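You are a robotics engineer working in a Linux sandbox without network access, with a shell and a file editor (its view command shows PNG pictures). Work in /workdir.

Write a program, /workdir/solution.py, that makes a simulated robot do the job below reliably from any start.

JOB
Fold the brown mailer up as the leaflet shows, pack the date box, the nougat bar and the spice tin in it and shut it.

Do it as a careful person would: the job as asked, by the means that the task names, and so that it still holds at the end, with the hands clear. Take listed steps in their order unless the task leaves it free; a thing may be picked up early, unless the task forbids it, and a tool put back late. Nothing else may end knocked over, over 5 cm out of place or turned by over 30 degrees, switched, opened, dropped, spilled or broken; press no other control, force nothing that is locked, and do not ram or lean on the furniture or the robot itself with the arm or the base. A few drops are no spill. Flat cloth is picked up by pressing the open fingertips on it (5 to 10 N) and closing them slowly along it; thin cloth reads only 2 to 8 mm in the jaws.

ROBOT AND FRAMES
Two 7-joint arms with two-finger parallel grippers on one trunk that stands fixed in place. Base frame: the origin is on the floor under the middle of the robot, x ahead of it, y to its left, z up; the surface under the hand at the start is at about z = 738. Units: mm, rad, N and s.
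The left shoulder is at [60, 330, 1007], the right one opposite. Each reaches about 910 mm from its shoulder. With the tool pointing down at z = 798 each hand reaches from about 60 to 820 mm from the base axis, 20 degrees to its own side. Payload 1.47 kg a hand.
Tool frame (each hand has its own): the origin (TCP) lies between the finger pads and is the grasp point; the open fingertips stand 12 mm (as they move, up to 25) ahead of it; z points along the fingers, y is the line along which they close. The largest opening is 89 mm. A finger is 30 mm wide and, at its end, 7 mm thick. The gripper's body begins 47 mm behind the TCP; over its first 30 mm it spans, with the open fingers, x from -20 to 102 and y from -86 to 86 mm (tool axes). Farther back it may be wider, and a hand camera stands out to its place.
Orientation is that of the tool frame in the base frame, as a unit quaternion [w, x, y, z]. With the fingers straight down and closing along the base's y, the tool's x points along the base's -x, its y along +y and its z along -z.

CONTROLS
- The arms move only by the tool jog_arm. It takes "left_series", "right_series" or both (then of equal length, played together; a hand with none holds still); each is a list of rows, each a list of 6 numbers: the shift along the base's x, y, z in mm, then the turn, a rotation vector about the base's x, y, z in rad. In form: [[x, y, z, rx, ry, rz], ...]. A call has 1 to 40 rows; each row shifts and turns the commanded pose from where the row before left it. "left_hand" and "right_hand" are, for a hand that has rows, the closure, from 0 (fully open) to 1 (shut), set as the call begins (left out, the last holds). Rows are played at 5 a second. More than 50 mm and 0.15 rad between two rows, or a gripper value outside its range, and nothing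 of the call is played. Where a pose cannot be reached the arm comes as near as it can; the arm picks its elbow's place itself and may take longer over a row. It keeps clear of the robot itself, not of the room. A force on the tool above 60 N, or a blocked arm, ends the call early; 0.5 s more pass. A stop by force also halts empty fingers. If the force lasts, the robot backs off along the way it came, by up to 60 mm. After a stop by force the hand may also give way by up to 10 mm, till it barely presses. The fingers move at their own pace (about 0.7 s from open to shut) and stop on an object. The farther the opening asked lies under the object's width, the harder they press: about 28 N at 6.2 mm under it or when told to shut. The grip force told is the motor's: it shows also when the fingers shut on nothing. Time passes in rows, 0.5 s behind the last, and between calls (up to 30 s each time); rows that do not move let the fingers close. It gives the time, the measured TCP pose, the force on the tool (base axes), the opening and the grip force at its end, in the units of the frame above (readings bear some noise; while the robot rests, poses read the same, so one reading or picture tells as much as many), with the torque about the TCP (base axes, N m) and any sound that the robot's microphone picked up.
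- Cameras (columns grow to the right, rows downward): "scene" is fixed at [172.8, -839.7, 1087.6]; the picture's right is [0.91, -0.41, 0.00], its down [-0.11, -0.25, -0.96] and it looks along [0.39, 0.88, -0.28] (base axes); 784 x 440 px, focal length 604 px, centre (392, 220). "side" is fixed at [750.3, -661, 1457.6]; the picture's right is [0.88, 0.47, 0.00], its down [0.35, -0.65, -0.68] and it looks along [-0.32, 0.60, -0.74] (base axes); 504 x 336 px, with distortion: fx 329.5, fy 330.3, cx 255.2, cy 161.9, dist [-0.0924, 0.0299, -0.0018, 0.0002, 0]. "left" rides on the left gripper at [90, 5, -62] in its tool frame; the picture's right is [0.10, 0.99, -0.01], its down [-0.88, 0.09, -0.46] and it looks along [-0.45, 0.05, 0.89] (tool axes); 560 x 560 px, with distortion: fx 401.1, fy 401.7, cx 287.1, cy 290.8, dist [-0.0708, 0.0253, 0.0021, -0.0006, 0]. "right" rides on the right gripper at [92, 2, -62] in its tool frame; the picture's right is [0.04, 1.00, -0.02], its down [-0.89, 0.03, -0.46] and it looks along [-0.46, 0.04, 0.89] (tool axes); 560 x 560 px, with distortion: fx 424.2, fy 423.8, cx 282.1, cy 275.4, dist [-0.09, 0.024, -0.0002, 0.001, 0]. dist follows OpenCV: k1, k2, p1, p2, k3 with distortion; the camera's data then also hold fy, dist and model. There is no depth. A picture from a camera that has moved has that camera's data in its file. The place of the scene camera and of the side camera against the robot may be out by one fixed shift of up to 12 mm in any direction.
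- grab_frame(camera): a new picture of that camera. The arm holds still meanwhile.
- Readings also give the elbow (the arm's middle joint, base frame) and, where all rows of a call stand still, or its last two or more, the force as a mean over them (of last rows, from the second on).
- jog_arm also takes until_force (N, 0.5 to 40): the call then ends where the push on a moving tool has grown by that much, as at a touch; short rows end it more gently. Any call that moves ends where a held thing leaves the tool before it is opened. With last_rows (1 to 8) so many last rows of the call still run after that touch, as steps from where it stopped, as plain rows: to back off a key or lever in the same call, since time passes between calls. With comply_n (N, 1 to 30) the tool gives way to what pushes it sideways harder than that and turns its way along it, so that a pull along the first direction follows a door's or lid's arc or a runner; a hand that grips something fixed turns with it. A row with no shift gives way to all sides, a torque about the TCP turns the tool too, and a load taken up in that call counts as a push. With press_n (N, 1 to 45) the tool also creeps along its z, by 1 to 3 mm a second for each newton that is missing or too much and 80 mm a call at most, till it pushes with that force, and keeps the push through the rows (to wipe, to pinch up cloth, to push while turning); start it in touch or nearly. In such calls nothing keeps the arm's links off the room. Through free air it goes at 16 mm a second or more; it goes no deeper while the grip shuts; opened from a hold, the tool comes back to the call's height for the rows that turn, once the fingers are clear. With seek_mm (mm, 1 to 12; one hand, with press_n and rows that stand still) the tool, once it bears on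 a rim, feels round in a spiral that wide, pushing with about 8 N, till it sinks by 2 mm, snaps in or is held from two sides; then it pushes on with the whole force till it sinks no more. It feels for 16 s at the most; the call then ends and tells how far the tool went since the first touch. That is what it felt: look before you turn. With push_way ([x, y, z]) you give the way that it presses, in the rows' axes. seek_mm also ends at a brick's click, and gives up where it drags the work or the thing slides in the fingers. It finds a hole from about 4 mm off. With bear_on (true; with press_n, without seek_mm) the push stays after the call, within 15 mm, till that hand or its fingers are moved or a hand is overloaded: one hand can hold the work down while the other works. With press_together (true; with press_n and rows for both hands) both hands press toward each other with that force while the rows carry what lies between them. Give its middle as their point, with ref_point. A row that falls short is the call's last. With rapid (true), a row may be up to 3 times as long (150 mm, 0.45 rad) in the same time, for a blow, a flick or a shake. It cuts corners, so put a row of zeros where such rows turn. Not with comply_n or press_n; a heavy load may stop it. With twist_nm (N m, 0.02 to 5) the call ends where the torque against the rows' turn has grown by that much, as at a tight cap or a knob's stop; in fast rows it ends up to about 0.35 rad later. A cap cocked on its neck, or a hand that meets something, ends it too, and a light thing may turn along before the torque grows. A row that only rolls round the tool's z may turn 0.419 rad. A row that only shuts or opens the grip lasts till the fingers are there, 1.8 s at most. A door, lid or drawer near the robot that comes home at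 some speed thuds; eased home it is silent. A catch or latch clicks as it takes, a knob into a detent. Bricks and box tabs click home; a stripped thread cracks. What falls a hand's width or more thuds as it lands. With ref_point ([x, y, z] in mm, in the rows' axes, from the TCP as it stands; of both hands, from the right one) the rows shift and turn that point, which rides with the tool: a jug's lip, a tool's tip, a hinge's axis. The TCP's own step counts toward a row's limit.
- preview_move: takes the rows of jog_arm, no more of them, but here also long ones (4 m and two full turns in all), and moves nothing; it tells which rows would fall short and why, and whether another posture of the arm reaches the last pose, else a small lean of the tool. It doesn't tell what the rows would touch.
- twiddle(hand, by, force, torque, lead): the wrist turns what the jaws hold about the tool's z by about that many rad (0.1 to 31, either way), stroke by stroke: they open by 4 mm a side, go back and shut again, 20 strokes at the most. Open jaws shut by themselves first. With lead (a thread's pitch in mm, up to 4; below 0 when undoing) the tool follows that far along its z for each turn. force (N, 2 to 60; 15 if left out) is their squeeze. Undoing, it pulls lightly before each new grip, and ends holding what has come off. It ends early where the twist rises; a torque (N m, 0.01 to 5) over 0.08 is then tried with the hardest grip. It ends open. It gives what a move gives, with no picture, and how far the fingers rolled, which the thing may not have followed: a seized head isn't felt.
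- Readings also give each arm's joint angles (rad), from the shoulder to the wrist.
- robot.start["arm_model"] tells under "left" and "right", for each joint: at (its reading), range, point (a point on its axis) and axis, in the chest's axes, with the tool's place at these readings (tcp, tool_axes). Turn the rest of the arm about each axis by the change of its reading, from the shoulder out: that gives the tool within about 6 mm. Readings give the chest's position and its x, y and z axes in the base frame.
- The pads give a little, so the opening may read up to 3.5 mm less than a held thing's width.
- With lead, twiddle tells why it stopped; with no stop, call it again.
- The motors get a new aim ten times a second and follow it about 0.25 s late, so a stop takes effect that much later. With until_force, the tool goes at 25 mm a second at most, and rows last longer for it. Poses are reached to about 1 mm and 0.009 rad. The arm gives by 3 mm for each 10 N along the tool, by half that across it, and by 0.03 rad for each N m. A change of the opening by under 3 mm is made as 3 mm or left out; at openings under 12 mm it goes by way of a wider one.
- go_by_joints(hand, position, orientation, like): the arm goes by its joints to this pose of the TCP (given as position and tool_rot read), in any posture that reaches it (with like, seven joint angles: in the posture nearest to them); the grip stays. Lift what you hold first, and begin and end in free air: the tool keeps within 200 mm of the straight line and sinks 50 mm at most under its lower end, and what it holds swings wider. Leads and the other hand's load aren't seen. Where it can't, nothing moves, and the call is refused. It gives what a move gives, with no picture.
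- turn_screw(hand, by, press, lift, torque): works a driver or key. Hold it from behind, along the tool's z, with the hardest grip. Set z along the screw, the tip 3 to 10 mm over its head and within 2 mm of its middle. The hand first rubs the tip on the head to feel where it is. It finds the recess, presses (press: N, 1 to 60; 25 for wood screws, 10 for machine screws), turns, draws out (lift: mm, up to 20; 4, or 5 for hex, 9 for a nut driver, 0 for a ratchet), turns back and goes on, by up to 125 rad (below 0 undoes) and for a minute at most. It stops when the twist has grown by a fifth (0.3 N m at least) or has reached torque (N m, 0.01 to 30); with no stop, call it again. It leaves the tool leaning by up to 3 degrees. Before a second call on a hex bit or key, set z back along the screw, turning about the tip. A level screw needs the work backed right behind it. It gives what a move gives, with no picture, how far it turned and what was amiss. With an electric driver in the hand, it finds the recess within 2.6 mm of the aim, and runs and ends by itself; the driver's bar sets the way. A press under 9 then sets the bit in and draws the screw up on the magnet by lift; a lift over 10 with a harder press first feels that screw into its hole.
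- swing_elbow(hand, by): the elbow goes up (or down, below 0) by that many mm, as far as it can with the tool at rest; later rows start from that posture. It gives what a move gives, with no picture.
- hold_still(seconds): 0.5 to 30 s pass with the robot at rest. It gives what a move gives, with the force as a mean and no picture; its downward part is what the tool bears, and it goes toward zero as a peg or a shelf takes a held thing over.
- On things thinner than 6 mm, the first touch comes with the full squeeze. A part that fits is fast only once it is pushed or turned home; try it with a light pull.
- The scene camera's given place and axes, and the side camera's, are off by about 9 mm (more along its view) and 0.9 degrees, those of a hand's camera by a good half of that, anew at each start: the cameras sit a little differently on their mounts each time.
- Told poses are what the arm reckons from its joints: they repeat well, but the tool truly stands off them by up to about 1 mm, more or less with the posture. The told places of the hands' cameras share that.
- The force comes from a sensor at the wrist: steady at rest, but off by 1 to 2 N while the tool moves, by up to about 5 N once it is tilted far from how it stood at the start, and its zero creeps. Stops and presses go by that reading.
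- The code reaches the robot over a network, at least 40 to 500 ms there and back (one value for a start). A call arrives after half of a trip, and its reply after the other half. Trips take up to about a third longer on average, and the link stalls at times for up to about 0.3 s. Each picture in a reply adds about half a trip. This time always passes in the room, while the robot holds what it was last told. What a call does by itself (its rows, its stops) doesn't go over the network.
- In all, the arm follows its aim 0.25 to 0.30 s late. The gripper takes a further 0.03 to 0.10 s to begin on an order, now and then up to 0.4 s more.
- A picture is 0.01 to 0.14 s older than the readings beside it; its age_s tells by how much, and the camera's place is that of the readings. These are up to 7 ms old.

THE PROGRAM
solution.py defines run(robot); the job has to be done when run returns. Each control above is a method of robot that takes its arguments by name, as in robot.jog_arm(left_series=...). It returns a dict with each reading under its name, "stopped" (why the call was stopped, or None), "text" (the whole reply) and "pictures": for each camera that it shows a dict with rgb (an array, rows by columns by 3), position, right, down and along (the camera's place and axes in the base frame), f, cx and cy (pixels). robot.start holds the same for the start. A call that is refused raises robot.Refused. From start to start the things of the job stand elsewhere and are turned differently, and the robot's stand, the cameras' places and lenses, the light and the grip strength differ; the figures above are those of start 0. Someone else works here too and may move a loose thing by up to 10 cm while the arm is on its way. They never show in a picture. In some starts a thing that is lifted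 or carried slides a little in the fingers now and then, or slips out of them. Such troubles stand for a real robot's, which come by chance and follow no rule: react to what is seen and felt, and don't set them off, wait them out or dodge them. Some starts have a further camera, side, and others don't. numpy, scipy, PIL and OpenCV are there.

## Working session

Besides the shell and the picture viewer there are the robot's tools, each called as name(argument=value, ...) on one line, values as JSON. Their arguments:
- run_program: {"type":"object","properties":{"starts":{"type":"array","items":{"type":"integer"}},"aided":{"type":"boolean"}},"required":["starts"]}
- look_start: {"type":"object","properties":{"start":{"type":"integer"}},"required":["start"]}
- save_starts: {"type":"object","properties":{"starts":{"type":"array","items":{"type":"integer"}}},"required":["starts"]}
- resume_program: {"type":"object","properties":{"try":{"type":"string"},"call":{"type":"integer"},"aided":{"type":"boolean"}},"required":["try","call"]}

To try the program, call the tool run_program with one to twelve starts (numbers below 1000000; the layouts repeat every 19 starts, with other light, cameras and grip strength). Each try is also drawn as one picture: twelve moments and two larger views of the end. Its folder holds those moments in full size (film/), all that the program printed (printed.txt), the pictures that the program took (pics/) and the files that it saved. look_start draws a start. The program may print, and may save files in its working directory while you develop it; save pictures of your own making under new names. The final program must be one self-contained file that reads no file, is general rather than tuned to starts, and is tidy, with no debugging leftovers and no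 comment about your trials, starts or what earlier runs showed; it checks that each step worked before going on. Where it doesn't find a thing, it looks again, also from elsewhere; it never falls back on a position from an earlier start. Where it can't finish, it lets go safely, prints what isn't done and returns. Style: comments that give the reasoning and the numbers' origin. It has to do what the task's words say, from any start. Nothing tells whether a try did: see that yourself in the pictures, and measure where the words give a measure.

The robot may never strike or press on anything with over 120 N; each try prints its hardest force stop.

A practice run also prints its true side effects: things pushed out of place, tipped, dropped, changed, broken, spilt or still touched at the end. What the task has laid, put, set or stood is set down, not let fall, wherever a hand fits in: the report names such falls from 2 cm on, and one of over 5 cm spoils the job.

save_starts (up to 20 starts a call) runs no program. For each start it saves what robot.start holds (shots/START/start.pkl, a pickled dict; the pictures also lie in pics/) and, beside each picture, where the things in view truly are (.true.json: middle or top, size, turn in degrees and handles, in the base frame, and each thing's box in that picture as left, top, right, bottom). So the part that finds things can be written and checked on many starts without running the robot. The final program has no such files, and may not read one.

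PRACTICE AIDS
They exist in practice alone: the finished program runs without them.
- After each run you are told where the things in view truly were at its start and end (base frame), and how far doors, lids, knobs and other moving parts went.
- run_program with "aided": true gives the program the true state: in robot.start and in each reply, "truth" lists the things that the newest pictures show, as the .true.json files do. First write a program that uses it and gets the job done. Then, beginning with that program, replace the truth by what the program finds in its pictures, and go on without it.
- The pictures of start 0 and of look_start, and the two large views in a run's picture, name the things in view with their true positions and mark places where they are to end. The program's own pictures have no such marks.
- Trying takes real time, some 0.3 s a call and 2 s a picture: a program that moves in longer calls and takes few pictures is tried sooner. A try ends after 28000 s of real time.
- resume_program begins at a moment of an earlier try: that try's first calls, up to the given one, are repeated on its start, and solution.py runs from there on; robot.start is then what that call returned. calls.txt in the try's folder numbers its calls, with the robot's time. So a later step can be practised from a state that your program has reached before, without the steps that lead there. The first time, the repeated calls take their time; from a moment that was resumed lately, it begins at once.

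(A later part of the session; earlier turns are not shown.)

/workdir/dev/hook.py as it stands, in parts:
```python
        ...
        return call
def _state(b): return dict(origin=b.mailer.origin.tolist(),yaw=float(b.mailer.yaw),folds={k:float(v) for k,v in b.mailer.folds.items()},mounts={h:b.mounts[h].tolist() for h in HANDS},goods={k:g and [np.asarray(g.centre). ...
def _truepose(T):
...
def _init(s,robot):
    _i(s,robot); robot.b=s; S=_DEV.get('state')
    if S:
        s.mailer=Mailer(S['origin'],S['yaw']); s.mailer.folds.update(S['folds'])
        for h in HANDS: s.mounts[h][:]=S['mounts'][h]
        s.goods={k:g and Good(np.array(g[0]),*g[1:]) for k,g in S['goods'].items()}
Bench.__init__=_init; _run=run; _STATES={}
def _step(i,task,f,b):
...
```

```bash
cd /workdir && cat src/f_fold.py
```

```text
# ---------------------------------------------------------------------------------------------
# Front wall, back wall and ears

# A motion that bends a crease, the angle that this leaves, and the least angle that will do.
Bend = namedtuple("Bend", "crease motion usual least")


def fold(bench, hand, hold, *bends):
    """While the other hand holds the mailer, make those of the bends that are still wanting."""
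    bench.look(hand, view=AFAR)
    place = bench.mailer.origin.copy()
    hold(bench, OTHER[hand])
    for crease, motion, usual, least in bends:
        # A crease's angle shows best to a camera that looks along it.
        view = BESIDE if PANELS[crease].axis[0] else ABOVE
        angle = bench.look(hand, crease, view)
        if np.linalg.norm(bench.mailer.origin - place) > 15:
            raise Setback("the mailer has moved")
        if angle / least < 1:
            motion(bench, hand)
            bench.mailer.folds[crease] = usual
            bench.rest(hand)
            if bench.look(hand, crease, view) / least < 1:
                raise Setback(f"the {crease} crease isn't bent far enough")
    bench.let_go()


def hold_down(bench, hand, x=185.0, y=0.0, turn=90.0, lean=22.0):
    """Pin the blank with the open fingertips. The hand leans outward to leave the middle free."""
    bench.go(hand, [bench.at(hand, x, y, z, turn, (lean, 0), FULL, (HALF_FINGER, 0, 0))
                    for z in (100, 30, 18, 7)], FULL)
    bench.hands.bear_down(hand, 33)


def level_beside(bench, hand, down):
    """Lower a hand to the pose down. Gives the height at which its fingertips are sure to meet
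    the card's edge: just into the table, or lower where the card overhangs the table."""
    if bench.go(hand, down, speed=15, until_force=3):
        return bench.where(hand)[2] - 0.8
    return -6.0


def pry_front(bench, hand):
    """No finger fits under flat card. But a pad that is pushed hard against the card's edge takes
    the edge up with it by friction, and the crease keeps enough of that bend for a finger."""
    def finger(y, z):
        return bench.at(hand, -18, y, z, 90, point=(0, -PAD, 0))

    bench.go(hand, [finger(-125, z) for z in (120, 30, 8)], 0)
    low = level_beside(bench, hand, finger(-124, -5))
    # Both arms together yield by about 1 mm for each newton, and the edge needs over 10 N.
    into = 15 + bench.tries
    arc = [finger(into - WALL_Y - WALL * c, low + 52 * s)
           for c, s in map(cos_sin, range(0, 61, 5))]
    bench.go(hand, [finger(-122, low), arc[0]], speed=20)
    bench.go(hand, arc[1:] + [arc[-1], finger(-105, 42), finger(-122, 40), finger(-125, 90)])


def pry_lid(bench, hand):
    """The lid is taken at the tuck flap's side edge, where no crease can buckle under the push."""
    def finger(x, angle, low, radius=186):
        c, s = cos_sin(angle)
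        return bench.at(hand, x, WALL_Y + radius * c, low + radius * s, 90,
                        point=(-HALF_FINGER, 0, 0))

    bench.go(hand, [bench.at(hand, 150, 60, 100, 90)] + [finger(84, 0, z, 184) for z in (60, 8)], 0)
    low = level_beside(bench, hand, finger(84, 0, -6, 184))
    # The holding hand yields by twisting, so that 13 mm into the edge are a push of only 7 N.
    into = 75 - 13 - 2 * bench.tries
    bench.go(hand, [finger(82, 0, low, 184), finger(into, 0, low)], speed=15)
    bench.go(hand, [finger(into, angle, low) for angle in (*range(3, 55, 3), 54, 44, 34, 25)]
             + [finger(90, 22, low), finger(130, 30, low)])


def lift_front(bench):
    """The holding hand stands as near to the line of the push as there is room."""
    bench.rest(*HANDS)
    fold(bench, "right", partial(hold_down, x=64), Bend("front", pry_front, 29, 20))


def lift_lid(bench):
    """The holding hand stands close to the back crease, so that the push twists it least."""
    fold(bench, "right", partial(hold_down, x=-10, y=17, turn=0, lean=0),
         Bend("back", pry_lid, 12, 8))


def sweep_front(bench, hand):
    """The finger's smooth narrow side pushes; the camera is turned away from the leaflet."""
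    def finger(y, z):
        return bench.at(hand, -30, y, z, -180, point=(HALF_FINGER, 0, 0))

    def behind(angle):
        c, s = cos_sin(angle)
        return finger(-WALL_Y - (WALL if angle < 90 else 42) * c - 1.5 * s, 1.5 + 42 * s - 1.5 * c)

    bench.go(hand, [finger(-122, 130), finger(-122, 40), finger(-122, 10)], 0)
    bench.go(hand, [behind(angle) for angle in np.linspace(20, 131, 15)])
    bench.hands.wait(15)
    bench.go(hand, [behind(angle) for angle in range(115, 54, -15)] + [finger(-110, 130)])


def sweep_back(bench, hand):
    """The finger goes under the tuck flap's edge, raises the lid and slides down to the wall."""
    def finger(y, z, lean=0.0, depth=0.0):
        return bench.at(hand, -30, y, z, 0, (0, lean), point=(HALF_FINGER, 0, -depth))

    def behind(angle):
        c, s = cos_sin(angle)
        radius = np.interp(angle, [50, 70, 90, 120], [219, 200, 195, 48])
        return finger(WALL_Y + radius * c + 1.5 * s, 1.5 + radius * s - 1.5 * c,
                      np.interp(angle, [15, 35, 55, 105, 130], [28, 38, 55, 55, 45]),
                      np.interp(angle, [50, 70], [20, 0]))

    bench.go(hand, [bench.at(hand, 200, 60, 200), bench.at(hand, 170, 295, 130),
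                    finger(300, 90, 20), finger(295, 36, 20, 20), finger(278, 36, 26, 20)], 0)
    bench.go(hand, [behind(angle) for angle in np.linspace(10, 130, 25)])
    bench.hands.wait(15)
    bench.go(hand, [behind(angle) for angle in range(125, 59, -5)]
             + [bench.at(hand, 190, 160, 170, 0, (0, 20)), bench.at(hand, 220, 0, 200)])


def fold_walls(bench):
    """Bent to 130 degrees and held, a wall stays at about 74. Any farther, and its flat ears
    would strike the side flaps."""
    fold(bench, "right", hold_down,
         Bend("front", sweep_front, 74, 62), Bend("back", sweep_back, 74, 62))


def sweep_ear(bench, hand, end):
    """Swing the front (end -1) or back (1) ear in to 150 degrees, from where it returns to 90.
    Behind the back ear the hand leans outward and then forward, to pass the lid's wing."""
    def finger(x, inward, z, angle=0):
        lean = np.interp(angle, [25, 80], [47, 0]), np.interp(angle, [40, 120], [0, -10])
        return bench.at(hand, x, end * (WALL_Y - inward), z,
                        end * np.interp(angle, [30, 90, 130, 150], [0, 50, 50, 30]),
                        lean if end > 0 else (0, 0))

    def behind(angle, radius):
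        c, s = cos_sin(angle)
        off = HALF_FINGER + CARD / 2
        return finger(EAR_X + radius * c + off * s, radius * s - off * c,
                      np.interp(angle, [120, 150], [21, 13]), angle)

    bench.go(hand, [finger(175, -56, 80), finger(165, -56, 21), finger(129, -56, 21)], 0)
    bench.go(hand, [behind(angle, np.interp(angle, [0, 90, 150], [43, 46, 40]))
                    for angle in range(-5, 156, 10)])
    bench.hands.wait(8)
    bench.go(hand, [behind(angle, 36) for angle in range(135, 59, -15)] + [finger(170, 0, 30)])


def fold_ears(bench, hand):
    fold(bench, hand, hold_down,
         Bend(f"{hand} front ear", partial(sweep_ear, end=-1), 90, 55),
         Bend(f"{hand} back ear", partial(sweep_ear, end=1), 90, 55))


# ---------------------------------------------------------------------------------------------
# Side walls

def astride(bench, hand, x, z, opening, y=-4.0, lean=(0.0, 0.0)):
    """A pose with one finger inside a side wall and one outside."""
    return bench.at(hand, x, y, z, 0, lean, opening)


def draw_ears(bench, hand):
    """While the walls lean outward, their ears point upward. Two fingertips that run down the
    ears' sloping edges press them onto the bottom, and that draws both walls upright."""
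    def fingers(z, opening):
        return bench.at(hand, EAR_X, 0, z, 90, opening=opening)

    bench.go(hand, [bench.at(hand, 170, -20, 130, 90), fingers(100, 56), fingers(80, 56)], 56)
    bench.go(hand, fingers(58, 56), speed=30)
    for opening, z in ((44, 54), (32, 50.5), (22, 47), (12, 44)):
        bench.go(hand, fingers(z, opening), opening)
    bench.mailer.folds.update({name: 90 for name in PANELS
                               if name in ("front", "back") or name.endswith("ear")})


def pinch(bench, hand, what):
    if bench.hands.grip(hand, 0) < CARD / 2:
        raise Setback(f"the fingers missed the {what}")


def pinch_ears(bench, hand):
    """The other hand draws the walls upright. Then the tips of both ears meet in the middle of
    the side, so that one pinch of this hand keeps both walls up."""
    bench.look(OTHER[hand], "back")
    draw_ears(bench, OTHER[hand])
    fingers = partial(astride, bench, hand, EAR_X, y=0, lean=(0, -4))
    bench.go(hand, [astride(bench, hand, 170, 130, 40, -15), fingers(110, 40, y=-8),
                    fingers(30, 40)], 40)
    bench.go(hand, [fingers(30, 16)] * 2 + [fingers(4.6, 16)], 16, speed=60)
    pinch(bench, hand, "ears")
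    bench.hands.lift(OTHER[hand], 80)


def pinch_wall(bench, hand):
    bench.look(hand)
    bench.go(hand, [astride(bench, hand, x, z, 30, y) for x, y, z in
                    ((150, -25, 150), (EAR_X, -8, 90), (EAR_X, -4, 72), (EAR_X, -4, 9))], 30)
    pinch(bench, hand, "side wall")


def flap_finger(bench, hand, x, z, lean, level=0.0):
    """Shut fingers against a side flap: the narrow side of the tips while they lie nearly level
    under it (level 1), the inner finger's back once it stands (level 0)."""
    return bench.at(hand, x, -8, z, -90 * level, (lean, 0),
                    point=(HALF_FINGER * level, PAD * (1 - level), 0))


def under_flap(bench, hand, angle):
    c, s = cos_sin(angle)
    return flap_finger(bench, hand, SIDE_X + 104 * c, 104 * s, np.interp(angle, [50, 90], [55, 30]),
                       np.interp(angle, [50, 90], [1, 0]))


def raise_outer_wall(bench, hand):
    """The other hand, which holds the far side, tips the mailer by 9 degrees. That lifts the
    flap's end by 45 mm, so that the fingers get under it."""
    holder = OTHER[hand]
    level = bench.hands.aim[holder]
    outward = (bench.at(holder, 1, 0, 0) - bench.at(holder, 0, 0, 0))[:2]
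    bench.go(hand, [bench.at(hand, 230, -8, 140, 0, (20, 0)), flap_finger(bench, hand, 232, 60, 55, 1),
                    flap_finger(bench, hand, 228, 29, 55, 1)], 0)
    if bench.mailer.folds[f"{hand} outer"] < 22:
        bench.go(holder, level + np.r_[outward, 1, 0, 9 * outward, 0, 0, 0])
    bench.go(hand, under_flap(bench, hand, 16))
    bench.hands.move({hand: under_flap(bench, hand, 30), holder: level})
    bench.hands.bear_down(holder, 15)
    bench.go(hand, [under_flap(bench, hand, angle) for angle in range(40, 91, 10)])


def roll_inner_wall(bench, hand):
    """Raise the side flap and roll it over the ears, until it lies level between open fingers.
    A flap that is curled from an earlier attempt is gathered from outside instead."""
    def over(angle):
        c, s = cos_sin(angle)
        radius = np.interp(angle, [100, 170], [45, 38])
        return flap_finger(bench, hand, 88 + radius * c, RIM + radius * s,
                           np.interp(angle, [100, 160], [30, 0]))

    if bench.mailer.folds[f"{hand} inner"]:
        bench.look(hand)
        bench.go(hand, [astride(bench, hand, x, z, FULL, -8, (lean, 0)) for x, z, lean in
                        ((150, 140, 35), (125, 58, 35), (75, 66, 35), (66, 63, 10))], FULL)
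    else:
        bench.look(hand, f"{hand} outer")
        raise_outer_wall(bench, hand)
        bench.go(hand, [over(angle) for angle in range(100, 176, 15)])
        bench.go(hand, astride(bench, hand, 84, 63, 60, -8), 60, speed=75)


def lock_inner_wall(bench, hand):
    """Push the inner wall down, pinch it against the ears and press its tabs into their slots."""
    def take_as_folded(angle):
        bench.mailer.folds.update({f"{hand} {part}": angle for part in ("outer", "top", "inner")})

    fingers = partial(astride, bench, hand)
    take_as_folded(90)
    bench.go(hand, fingers(83, 42, 60, -8), 60, speed=25, until_force=15)
    for inner, opening, z in ((50, 44, 36), (58, 36, 20), (61, 33, 8)):
        bench.go(hand, fingers(inner + opening / 2, z, opening), opening, speed=40)
    for _ in range(3):
        bench.go(hand, [fingers(x, 8, 20) for x in (80, 83, 85, 86, EAR_X, EAR_X)], 0)
        if bench.hands.opening(hand) < 1.5 * CARD:
            take_as_folded(0)
            raise Setback("the side flap didn't come up")
        # Three layers of card are 10 mm thick. While the tabs drag on the bottom the jaws stay
        # wider than that, and rocking the hand frees them.
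        for _ in range(3):
            if bench.hands.opening(hand) >= 11:
                bench.go(hand, [fingers(EAR_X, 9, 20, lean=(6, 0))] * 2 + [fingers(EAR_X, 8, 20)])
        bench.hands.grip(hand, 24)
        bench.go(hand, fingers(EAR_X, 72, 20))
        bench.go(hand, [fingers(86, 72, 0), fingers(86, 67, 0)], 0)
        bench.go(hand, fingers(86, 50, 0), speed=10, until_force=18)
        bench.go(hand, fingers(EAR_X, 72, 0))
        if bench.hands.clicks[hand] >= 2:
            return
        bench.go(hand, [fingers(80, z, 36) for z in (72, 72, 8)], 36, speed=60)
    raise Setback("the side wall's tabs didn't click home")


def start_side_wall(bench, hand):
    """The leaflet has both outer walls up before an inner wall is rolled in."""
    pinch_ears(bench, OTHER[hand])
    bench.look(hand, f"{hand} outer")
    raise_outer_wall(bench, hand)
    bench.go(hand, [under_flap(bench, hand, angle) for angle in range(80, 29, -10)]
             + [flap_finger(bench, hand, 230, 70, 55, 1), bench.resting(hand)])
    bench.free(OTHER[hand])
    bench.mailer.folds.update({f"{hand} outer": 29, "front": 74, "back": 74})
    if bench.look(OTHER[hand], f"{hand} outer") < 15:
        raise Setback("the side flap didn't come up")


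def fold_side_wall(bench, hand, hold):
    hold(bench, OTHER[hand])
    roll_inner_wall(bench, hand)
    lock_inner_wall(bench, hand)
    bench.let_go()


# ---------------------------------------------------------------------------------------------
# The lid's flaps

def hold_front(bench, hand):
    """Hold the box down by its front wall, where the hand is clear of the lid's flaps."""
    bench.go(hand, [bench.at(hand, 170, -70, 130, 60)]
             + [bench.at(hand, x, -WALL_Y, z, 90, (28, 0)) for x, z in ((55, 85), (46, 33))], 30)
    pinch(bench, hand, "front wall")
    bench.hands.bear_down(hand, 20)


def on_tuck(bench, hand, lid, tuck, away=0.0):
    """The pose that pinches the tuck flap from the side, with these angles of the two creases."""
    flap = rotation((lid + tuck, 0, 0))
    crease = np.array([0, WALL_Y, HINGE_Z]) + rotation((lid, 0, 0)) @ (0, 0, LID)
    turn, lean = turn_and_lean(flap @ tool_frame(pose(0, 0, 0, 180, (62, 0)))[1], 220)
    return bench.at(hand, *(crease + flap @ (42 + away, 0, 29 + away / 2)), turn - 270, lean)


def pinch_tuck(bench, hand):
    fingers = partial(on_tuck, bench, hand, bench.mailer.folds["lid"], bench.mailer.folds["tuck"])
    bench.go(hand, [bench.at(hand, 210, 0, 200, -40, (30, 0)), fingers(85), fingers(55), fingers(0)],
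             36)
    pinch(bench, hand, "tuck flap")


def bend_tuck(bench, hand):
    """Pinched and turned to 125 degrees, the tuck flap stays at about 73."""
    fingers = partial(on_tuck, bench, hand)
    pinch_tuck(bench, hand)
    bench.go(hand, [fingers(-tuck / 10, tuck)
                    for tuck in np.linspace(bench.mailer.folds["tuck"], 125, 11)])
    bench.hands.wait(8)
    bench.go(hand, [fingers(12 * part - 12, 125 - 50 * part) for part in np.linspace(0.2, 1, 5)])
    bench.hands.grip(hand, 20)
    bench.go(hand, fingers(0, 75, 100))


def bend_wing(bench, hand):
    """A level hand sweeps the wing forward and in. Then one finger reaches behind the lid and the
    jaws squeeze the wing against it to 150 degrees, from where it returns to 90."""
    def finger(out, forward, opening=0.0):
        return bench.at(hand, WING_X + out, WALL_Y - forward, 135, -90, (80, 0), opening,
                        (HALF_FINGER, -opening / 2, 0))

    def behind(angle, radius):
        # At first the wing's edge bears on the thick part of the finger, later on its tip.
        c, s = cos_sin(angle)
        thick = np.interp(angle, [30, 50], [1, 0])
        return finger(radius * c + 1.5 * s - 8.5 * thick,
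                      radius * s - 1.5 * c - np.interp(angle, [80, 100], [PAD, -PAD]) - PAD * thick
                      + np.interp(angle, [0, 20, 90], [0, 7, 0]))

    bench.go(hand, [bench.at(hand, 230, -50, 140, 0, (20, 0)), finger(110, 0), finger(70, -28),
                    finger(30, -28)], 0)
    bench.go(hand, [behind(angle, np.interp(angle, [30, 50, 80, 100], [40, 36, 40, 30]))
                    for angle in range(0, 136, 15)], speed=40)
    bench.go(hand, [behind(110, 32), finger(30, 36)], speed=60)
    bench.go(hand, [finger(30, 36, 56)] * 2, 56)
    bench.go(hand, [finger(10, 36, 56), finger(-12, 35, 56), finger(-30, 27, 56)], speed=40)
    gap = CARD + 30 * np.tan(np.radians(180 - 156))
    bench.go(hand, [finger(-30, 27, 36)] * 2, 36)
    bench.go(hand, [finger(-30, gap - CARD / 2, gap)] * 2, gap)
    bench.hands.wait(8)
    bench.go(hand, [finger(-30, 26, 36)] * 2, 36)
    bench.go(hand, [finger(-15, 30, 36), finger(10, 30, 36)], speed=50)
    bench.go(hand, finger(80, 30, 36))


def lean_lid(bench, hand):
    """The lid has to lean back by some 35 degrees for a hand with the date box to get past it."""
    fingers = partial(on_tuck, bench, hand)
    pinch_tuck(bench, hand)
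    bench.go(hand, [fingers(lid, 75) for lid in np.linspace(bench.mailer.folds["lid"], -70, 8)])
    bench.hands.wait(5)
    bench.go(hand, [fingers(-55, 75), fingers(-40, 75)])
    bench.hands.grip(hand, 20)
    bench.go(hand, fingers(-40, 75, 100))


def fold_left_flaps(bench):
    fold(bench, "left", hold_front,
         Bend("tuck", bend_tuck, 73, 58), Bend("left wing", bend_wing, 90, 65))


def fold_right_flaps(bench):
    fold(bench, "right", hold_front,
         Bend("right wing", bend_wing, 90, 65), Bend("lid", lean_lid, -39, -30))
```

```bash
cd /workdir && cat src/g_run.py; cat dev/sm
```

```text
# ---------------------------------------------------------------------------------------------
# Packing and shutting

AT_THE_BACK = 22.0   # with the date box's middle behind this y, the nougat bar fits before it


def seen_in_box(bench, hand, name):
    """Where a good lies in the box, as its y; told by its colour from above. Card in the box's
    shade can pass for orange, so of the tin only what is far warmer than card counts."""
    bench.look(hand, view=np.add(ABOVE, (20 * bench.tries, 0, 0, 20 * bench.tries)))
    picture = bench.picture(hand)
    grid = np.array(list(product(range(-80, 81), range(-54, 55), [CARD + GOODS_HEIGHT])))
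    points = bench.mailer.to_base(grid)
    coloured = picture.sample(picture.coloured[name], points) > 0.5
    if name == "spice tin":
        warmth = picture.sample(picture.warmth, points)
        coloured &= warmth > np.median(warmth) + 0.55
    if coloured.sum() < COLOUR_SHARE[name] * np.prod(GOODS[name]):
        raise Setback(f"the {name} doesn't show in the box")
    return np.percentile(grid[coloured, 1], [3, 97]).mean()


def push_back(bench, hand):
    """The wide knuckles let the date box down only in the middle of the box. Fingers that open
    between it and the front wall then push it to the back, without pushing the box about."""
    def fingers(y, z, lean, opening):
        return bench.at(hand, 0, y, z, 90, (0, lean), opening)

    bench.go(hand, [fingers(-30, z, 8, 0) for z in (190, 75, 75)] + [fingers(-37, 30, 8, 0)], 0)
    if bench.go(hand, fingers(-37, 15, 8, 0), until_force=5) and bench.where(hand)[2] > 19:
        bench.hands.lift(hand, 160)   # the fingers came down on it
        return
    for opening, lean in ((14, 4), (35, 0)):
        bench.go(hand, [fingers(opening / 2 - 34 - lean / 2, 15, lean, opening)] * 2, opening)
    bench.go(hand, [fingers(-16, z, 0, 26) for z in (15, 190)], 26)


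def slid(bench, hand, name):
    """How far a long good has slid toward the hand's camera, which sees that end's lower edge."""
    if name == "spice tin":
        return 0.0
    good, picture = bench.goods[name], bench.picture(hand)
    tcp, axes = tool_frame(bench.hands.measured(hand))
    foot = np.array(list(product(range(20, 90), (-8, 0, 8), [tip_reach(good.width) + GRIP_Z])))
    coloured = picture.sample(picture.coloured[name], tcp + foot @ axes.T) > 0.5
    return np.clip(foot[coloured, 0].max() - good.length / 2, -20, 20) if coloured.any() else 0.0


def seat(bench, name):
    """The y and the height for a good. The date box lies at the back, the nougat bar before it
    and the tin on top of the two, all clear of the flaps that come down inside the walls. If the
    date box has stayed in front, the nougat bar goes on it and the tin behind it."""
    if name == "date box":
        return -3, CARD
    dates = bench.packed["date box"]
    if name == "nougat bar":
        return (-19, CARD) if dates > AT_THE_BACK else (np.clip(dates, -25, 12), CARD + GOODS_HEIGHT)
    return (12, CARD + GOODS_HEIGHT) if dates > AT_THE_BACK else (26, CARD)


def put_in(bench, name):
    y, floor = seat(bench, name)
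    with picked_up(bench, name) as hand:
        lifted = bench.hands.aim[hand]
        turn = 0 if name == "spice tin" else np.copysign(90, SIDE[hand] * lifted[3])
        fingers = partial(bench.at, hand, turn=turn, opening=bench.goods[name].width)
        bench.look(OTHER[hand], view=AFAR)
        carry(bench, hand, [raised(lifted, bench.table + CARRY_Z - lifted[2]),
                            fingers(220, -15, CARRY_Z), fingers(0, -15, CARRY_Z)], 120)
        bench.look(OTHER[hand], view=AFAR)
        place = fingers(0, y, floor + GRIP_Z, point=(slid(bench, hand, name), 0, 0))
        bench.go(hand, raised(place, 30), speed=60)
        put_down(bench, hand, place, GOODS_HEIGHT + 2)
    bench.go(hand, [raised(place, 75), fingers(20, -30, 200)], speed=100)
    bench.rest(OTHER[hand])
    return hand


def pack(bench, name):
    hand = "left"
    if bench.tries or bench.goods[name] is None:
        with suppress(Setback):   # a good that has fallen into the box doesn't show on the table
            bench.survey()
        bench.let_go()
    if bench.goods[name] is not None:
        hand = put_in(bench, name)
    y = seen_in_box(bench, hand, name)
    for _ in range(2):
        if name == "date box" and y <= AT_THE_BACK:
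            push_back(bench, hand)
            y = seen_in_box(bench, hand, name)
    bench.rest(hand)
    bench.packed[name] = y
    del bench.goods[name]


def on_lid(bench, angle, along, opening, lean=0.0, off=0.0):
    """The right hand's rear fingertip on the lid, which is open by angle, this far along from
    its crease."""
    c, s = cos_sin(angle)
    off += CARD / 2
    return bench.at("right", 0, WALL_Y - along * c + off * s, HINGE_Z + along * s + off * c,
                    90, (0, lean), opening, (0, -opening / 2, 0))


def tuck_in(bench, wide):
    """The right hand goes astride the ridge of the lid, which is open by the angle wide. Its rear
    finger brings the lid down, and its front finger bends the tuck flap in past the front wall."""
    rear = partial(on_lid, bench)

    def behind(angle, off=0.0):
        return rear(angle, np.interp(angle, [38, 70], [93, 85]), FULL,
                    np.interp(angle, [70, 120], [0, 25]), off)

    def straddle(angle, tuck):
        """So deep over the ridge that the front fingertip bends the tuck flap to this angle."""
        (c, s), (flap_c, flap_s) = cos_sin(angle), cos_sin(tuck - angle)
        depth = (56 - 1.5 / s - 1.5 / flap_s) / (c / s + flap_c / flap_s)
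        return rear(angle, LID - (depth + 1.5 * c) / s, 56)

    clear = rear(max(wide, 90), 105, FULL) - rear(max(wide, 90), 0, FULL)
    bench.go("right", [bench.at("right", 150, 60, 260, 90), behind(wide, 15) + clear,
                       behind(wide, 15)], FULL)
    bench.go("right", [behind(angle) for angle in np.linspace(wide, 38, 10)], speed=60)
    bench.go("right", [rear(38, 93, 56)] * 2, 56)
    bench.go("right", [straddle(38, tuck) for tuck in range(60, 121, 10)])
    bench.go("right", [straddle(angle, min(120, angle + 90)) for angle in (34, 30, 26, 22, 19)])
    bench.go("right", [rear(15, 65, 56), rear(10, 78, 56), rear(5, 92, 56)])
    for opening in (38, 20, 0):
        bench.go("right", rear(4, 92, opening), opening, speed=20)


def shut_lid(bench):
    """The left hand lies on a side wall and holds the box, and the right one shuts the lid."""
    bench.look("right", "lid")
    bench.go("left", [bench.at("left", 220, -30, 130, 0, (20, 0))]
             + [bench.at("left", x, -2, z, -90, (82, 0), 50, (-HALF_FINGER, 0, 0))
                for x, z in ((130, 80), (86, 66))], 50)
    bench.hands.bear_down("left", 30)
    wide = 90 - bench.look("right", "lid")
    if wide > 20:
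        tuck_in(bench, wide)
    else:
        bench.go("right", [raised(on_lid(bench, wide, 92, 0), by) for by in (90, 10)], 0)
    bench.go("right", on_lid(bench, -6, 92, 0), speed=10, until_force=20)
    bench.hands.lift("left", 30)
    bench.let_go()
    bench.mailer.folds.update({"lid": 90, "tuck": 90})
    if bench.look("right", "lid") < 85:
        raise Setback("the lid doesn't stay down")
    bench.let_go()


# ---------------------------------------------------------------------------------------------
# The job

STEPS = [("find the things", find_things),
         ("lay the blank out", lay_out),
         ("measure the blank", calibrate),
         ("lift the front wall's edge", lift_front),
         ("lift the lid's edge", lift_lid),
         ("fold up the front and the back wall", fold_walls),
         ("fold in the right ears", partial(fold_ears, hand="right")),
         ("fold in the left ears", partial(fold_ears, hand="left")),
         ("raise the left outer wall", partial(start_side_wall, hand="left")),
         ("fold the right side wall", partial(fold_side_wall, hand="right", hold=pinch_ears)),
         ("fold the left side wall", partial(fold_side_wall, hand="left", hold=pinch_wall)),
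         ("fold the tuck flap and the left wing", fold_left_flaps),
         ("fold the right wing and lean the lid back", fold_right_flaps),
         *((f"pack the {name}", partial(pack, name=name)) for name in GOODS),
         ("shut the lid", shut_lid)]


def run(robot):
    bench = Bench(robot)
    for number, (task, step) in enumerate(STEPS):
        for bench.tries in range(4):
            try:
                step(bench)
                break
            except (Setback, robot.Refused) as setback:
                print(f"Setback while trying to {task}: {setback}")
                bench.let_go()
        else:
            print("Not done:", "; ".join(task for task, _ in STEPS[number:]))
            return
    print("The mailer is folded, packed and shut.")
#!/bin/bash
# short summary of a run's logs: sm 036 [width]
for f in /workdir/runs/$1*/log.txt; do echo "--- $f"; grep "^==\|^##\|^@[0-9]* look\|^@[0-9]* calib\|heard\|OOR\|over 60\|blocked" $f | cut -c1-${2:-190}; done
```

```bash
cd /workdir && python - <<'E'
s=open('dev/hook.py').read()
s=s.replace("for k,g in b.goods.items()})","for k,g in b.goods.items()},packed={k:float(v) for k,v in b.packed.items()})")
s=s.replace("for k,g in S['goods'].items()}\n","for k,g in S['goods'].items()}; s.packed=S.get('packed',{})\n")
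open('dev/hook.py','w').write(s)
E
dev/mk tries=3 && grep -c packed solution.py
```

```text
7
```

run_program(starts=[17,3], aided=true)

```text
start 17: the program ran to its end; ended at 1150 s after 520 calls; force stops 0; side effects: none; picture: runs/039_start17/film.png
truly, at the start (base frame, mm): brown mailer middle [603.0, -1.0, 741.0], turned 118.0 degrees; date box middle [678.0, -285.0, 749.0], turned 113.0 degrees; brown mailer inside top [599.0, -3.0, 743.0], turned 118.0 degrees; nougat bar middle [632.0, 299.0, 748.0], turned -14.0 degrees; spice tin middle [572.0, -286.0, 749.0], turned -118.0 degrees; brown mailer left lid wing middle [501.0, -170.0, 741.0], turned to 0.0 degrees (shut 90.0, open 0.0); brown mailer tuck flap middle [383.0, -120.0, 741.0], turned to -0.0 degrees (shut 90.0, open 0.0); brown mailer lid middle [453.0, -81.0, 741.0], turned to -0.0 degrees (shut 90.0, open 0.0); brown mailer left back ear middle [582.0, -140.0, 741.0], turned to 0.0 degrees (shut 90.0, open 0.0); brown mailer back wall middle [527.0, -42.0, 741.0], turned to -0.0 degrees (shut 90.0, open 0.0); brown mailer right inner wall middle [515.0, 161.0, 741.0], turned to 0.0 degrees (shut 90.0, open 0.0); brown mailer right wall top middle [530.0, 133.0, 741.0], turned to 0.0 degrees (shut 90.0, open 0.0); brown mailer left outer wall middle [660.0, -106.0, 741.0], turned to -0.0 degrees (shut 90.0, open 0.0); brown mailer right lid wing middle [405.0, 7.0, 741.0], turned to 0.0 degrees (shut 90.0, open 0.0); brown mailer right back ear middle [475.0, 58.0, 741.0], turned to 0.0 degrees (shut 90.0, open 0.0); brown mailer left wall top middle [675.0, -135.0, 741.0], turned to 0.0 degrees (shut 90.0, open 0.0)
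truly, at the end (base frame, mm): brown mailer middle [448.0, 33.0, 741.0], turned 89.0 degrees; date box middle [418.0, 31.0, 752.0], turned 90.0 degrees; brown mailer inside top [444.0, 33.0, 743.0], turned 89.0 degrees; nougat bar middle [467.0, 34.0, 751.0], turned -91.0 degrees; spice tin middle [437.0, 35.0, 770.0], turned -148.0 degrees; brown mailer right wall top middle [449.0, 121.0, 800.0], turned to 86.8 degrees (shut 90.0, open 0.0); brown mailer left wall top middle [446.0, -55.0, 800.0], turned to 85.1 degrees (shut 90.0, open 0.0); brown mailer left front ear middle [478.0, -55.0, 769.0], turned to 89.5 degrees (shut 90.0, open 0.0); brown mailer right front ear middle [481.0, 120.0, 769.0], turned to 89.5 degrees (shut 90.0, open 0.0); brown mailer right outer wall middle [449.0, 124.0, 771.0], turned to 89.5 degrees (shut 90.0, open 0.0); brown mailer left outer wall middle [446.0, -58.0, 771.0], turned to 89.5 degrees (shut 90.0, open 0.0); brown mailer right inner wall middle [449.0, 117.0, 771.0], turned to 92.5 degrees (shut 90.0, open 0.0); brown mailer left inner wall middle [446.0, -51.0, 771.0], turned to 94.1 degrees (shut 90.0, open 0.0); brown mailer right lid wing middle [376.0, 114.0, 857.0], turned to 89.2 degrees (shut 90.0, open 0.0); brown mailer left lid wing middle [373.0, -45.0, 857.0], turned to 90.0 degrees (shut 90.0, open 0.0); brown mailer right back ear middle [418.0, 121.0, 769.0], turned to 89.5 degrees (shut 90.0, open 0.0)
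truly, parts that move: brown mailer left lid wing turns from 90 (shut) to 0 (open) degrees: 0 at the start, -0.3 to 151.8 on the way, 90 at the end; brown mailer tuck flap turns from 90 (shut) to 0 (open) degrees: -0 at the start, -0 to 123.3 on the way, 72.5 at the end; brown mailer lid turns from 90 (shut) to 0 (open) degrees: -0 at the start, -68.7 to 0.9 on the way, -37.1 at the end; brown mailer left back ear turns from 90 (shut) to 0 (open) degrees: 0 at the start, 0 to 154.5 on the way, 89.5 at the end; brown mailer back wall turns from 90 (shut) to 0 (open) degrees: -0 at the start, -0 to 131.6 on the way, 89.8 at the end; brown mailer right inner wall turns from 90 (shut) to 0 (open) degrees: 0 at the start, 0 to 110.8 on the way, 92.5 at the end; brown mailer right wall top turns from 90 (shut) to 0 (open) degrees: 0 at the start, -0.3 to 93.8 on the way, 86.8 at the end; brown mailer left outer wall turns from 90 (shut) to 0 (open) degrees: -0 at the start, -0 to 90.1 on the way, 89.5 at the end
The mailer is folded, packed and shut.

start 3: the program ran to its end; ended at 1353 s after 582 calls; force stops 0; side effects: none; picture: runs/039_start3/film.png
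truly, at the start (base frame, mm): brown mailer middle [509.0, -17.0, 738.0], turned 79.0 degrees; date box middle [660.0, -304.0, 746.0], turned -171.0 degrees; brown mailer inside top [505.0, -17.0, 740.0], turned 79.0 degrees; nougat bar middle [598.0, 266.0, 745.0], turned 155.0 degrees; spice tin middle [515.0, -311.0, 746.0], turned -100.0 degrees; brown mailer right back ear middle [449.0, 109.0, 738.0], turned to 0.0 degrees (shut 90.0, open 0.0); brown mailer left inner wall middle [473.0, -198.0, 738.0], turned to 0.0 degrees (shut 90.0, open 0.0); brown mailer right outer wall middle [533.0, 100.0, 738.0], turned to -0.0 degrees (shut 90.0, open 0.0); brown mailer left wall top middle [479.0, -167.0, 738.0], turned to 0.0 degrees (shut 90.0, open 0.0); brown mailer right lid wing middle [362.0, 115.0, 738.0], turned to 0.0 degrees (shut 90.0, open 0.0); brown mailer right wall top middle [539.0, 132.0, 738.0], turned to 0.0 degrees (shut 90.0, open 0.0); brown mailer back wall middle [425.0, 0.0, 738.0], turned to -0.0 degrees (shut 90.0, open 0.0); brown mailer right inner wall middle [545.0, 163.0, 738.0], turned to 0.0 degrees (shut 90.0, open 0.0); brown mailer left outer wall middle [485.0, -135.0, 738.0], turned to -0.0 degrees (shut 90.0, open 0.0); brown mailer lid middle [343.0, 16.0, 738.0], turned to -0.0 degrees (shut 90.0, open 0.0); brown mailer left back ear middle [404.0, -111.0, 738.0], turned to 0.0 degrees (shut 90.0, open 0.0)
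truly, at the end (base frame, mm): brown mailer middle [509.0, 7.0, 738.0], turned 81.0 degrees; date box middle [478.0, 14.0, 749.0], turned -99.0 degrees; brown mailer inside top [505.0, 8.0, 740.0], turned 81.0 degrees; nougat bar middle [529.0, 4.0, 748.0], turned 81.0 degrees; spice tin middle [494.0, 10.0, 767.0], turned -110.0 degrees; brown mailer right wall top middle [523.0, 94.0, 796.0], turned to 93.1 degrees (shut 90.0, open 0.0); brown mailer left wall top middle [495.0, -79.0, 797.0], turned to 88.9 degrees (shut 90.0, open 0.0); brown mailer left front ear middle [527.0, -84.0, 766.0], turned to 89.5 degrees (shut 90.0, open 0.0); brown mailer right outer wall middle [523.0, 97.0, 768.0], turned to 89.5 degrees (shut 90.0, open 0.0); brown mailer left outer wall middle [495.0, -83.0, 768.0], turned to 89.5 degrees (shut 90.0, open 0.0); brown mailer right lid wing middle [521.0, 86.0, 773.0], turned to 90.8 degrees (shut 90.0, open 0.0); brown mailer right inner wall middle [522.0, 90.0, 768.0], turned to 86.2 degrees (shut 90.0, open 0.0); brown mailer right back ear middle [492.0, 99.0, 766.0], turned to 89.5 degrees (shut 90.0, open 0.0); brown mailer right front ear middle [554.0, 89.0, 766.0], turned to 89.5 degrees (shut 90.0, open 0.0); brown mailer left inner wall middle [496.0, -76.0, 768.0], turned to 90.4 degrees (shut 90.0, open 0.0); brown mailer left lid wing middle [496.0, -71.0, 773.0], turned to 90.8 degrees (shut 90.0, open 0.0)
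truly, parts that move: brown mailer right back ear turns from 90 (shut) to 0 (open) degrees: 0 at the start, 0 to 150.7 on the way, 89.5 at the end; brown mailer left inner wall turns from 90 (shut) to 0 (open) degrees: 0 at the start, 0 to 108 on the way, 90.4 at the end; brown mailer right outer wall turns from 90 (shut) to 0 (open) degrees: -0 at the start, -0.6 to 90 on the way, 89.5 at the end; brown mailer left wall top turns from 90 (shut) to 0 (open) degrees: 0 at the start, -0.2 to 98.4 on the way, 88.9 at the end; brown mailer right lid wing turns from 90 (shut) to 0 (open) degrees: 0 at the start, 0 to 152.8 on the way, 90.8 at the end; brown mailer right wall top turns from 90 (shut) to 0 (open) degrees: 0 at the start, -0.3 to 98.9 on the way, 93.1 at the end; brown mailer back wall turns from 90 (shut) to 0 (open) degrees: -0 at the start, -0 to 128.3 on the way, 91.1 at the end; brown mailer right inner wall turns from 90 (shut) to 0 (open) degrees: 0 at the start, 0 to 101.4 on the way, 86.2 at the end
Setback while trying to lift the lid's edge: a pose is out of reach
Setback while trying to shut the lid: the lid doesn't stay down
Setback while trying to shut the lid: the lid doesn't stay down
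Setback while trying to shut the lid: the lid doesn't stay down
```

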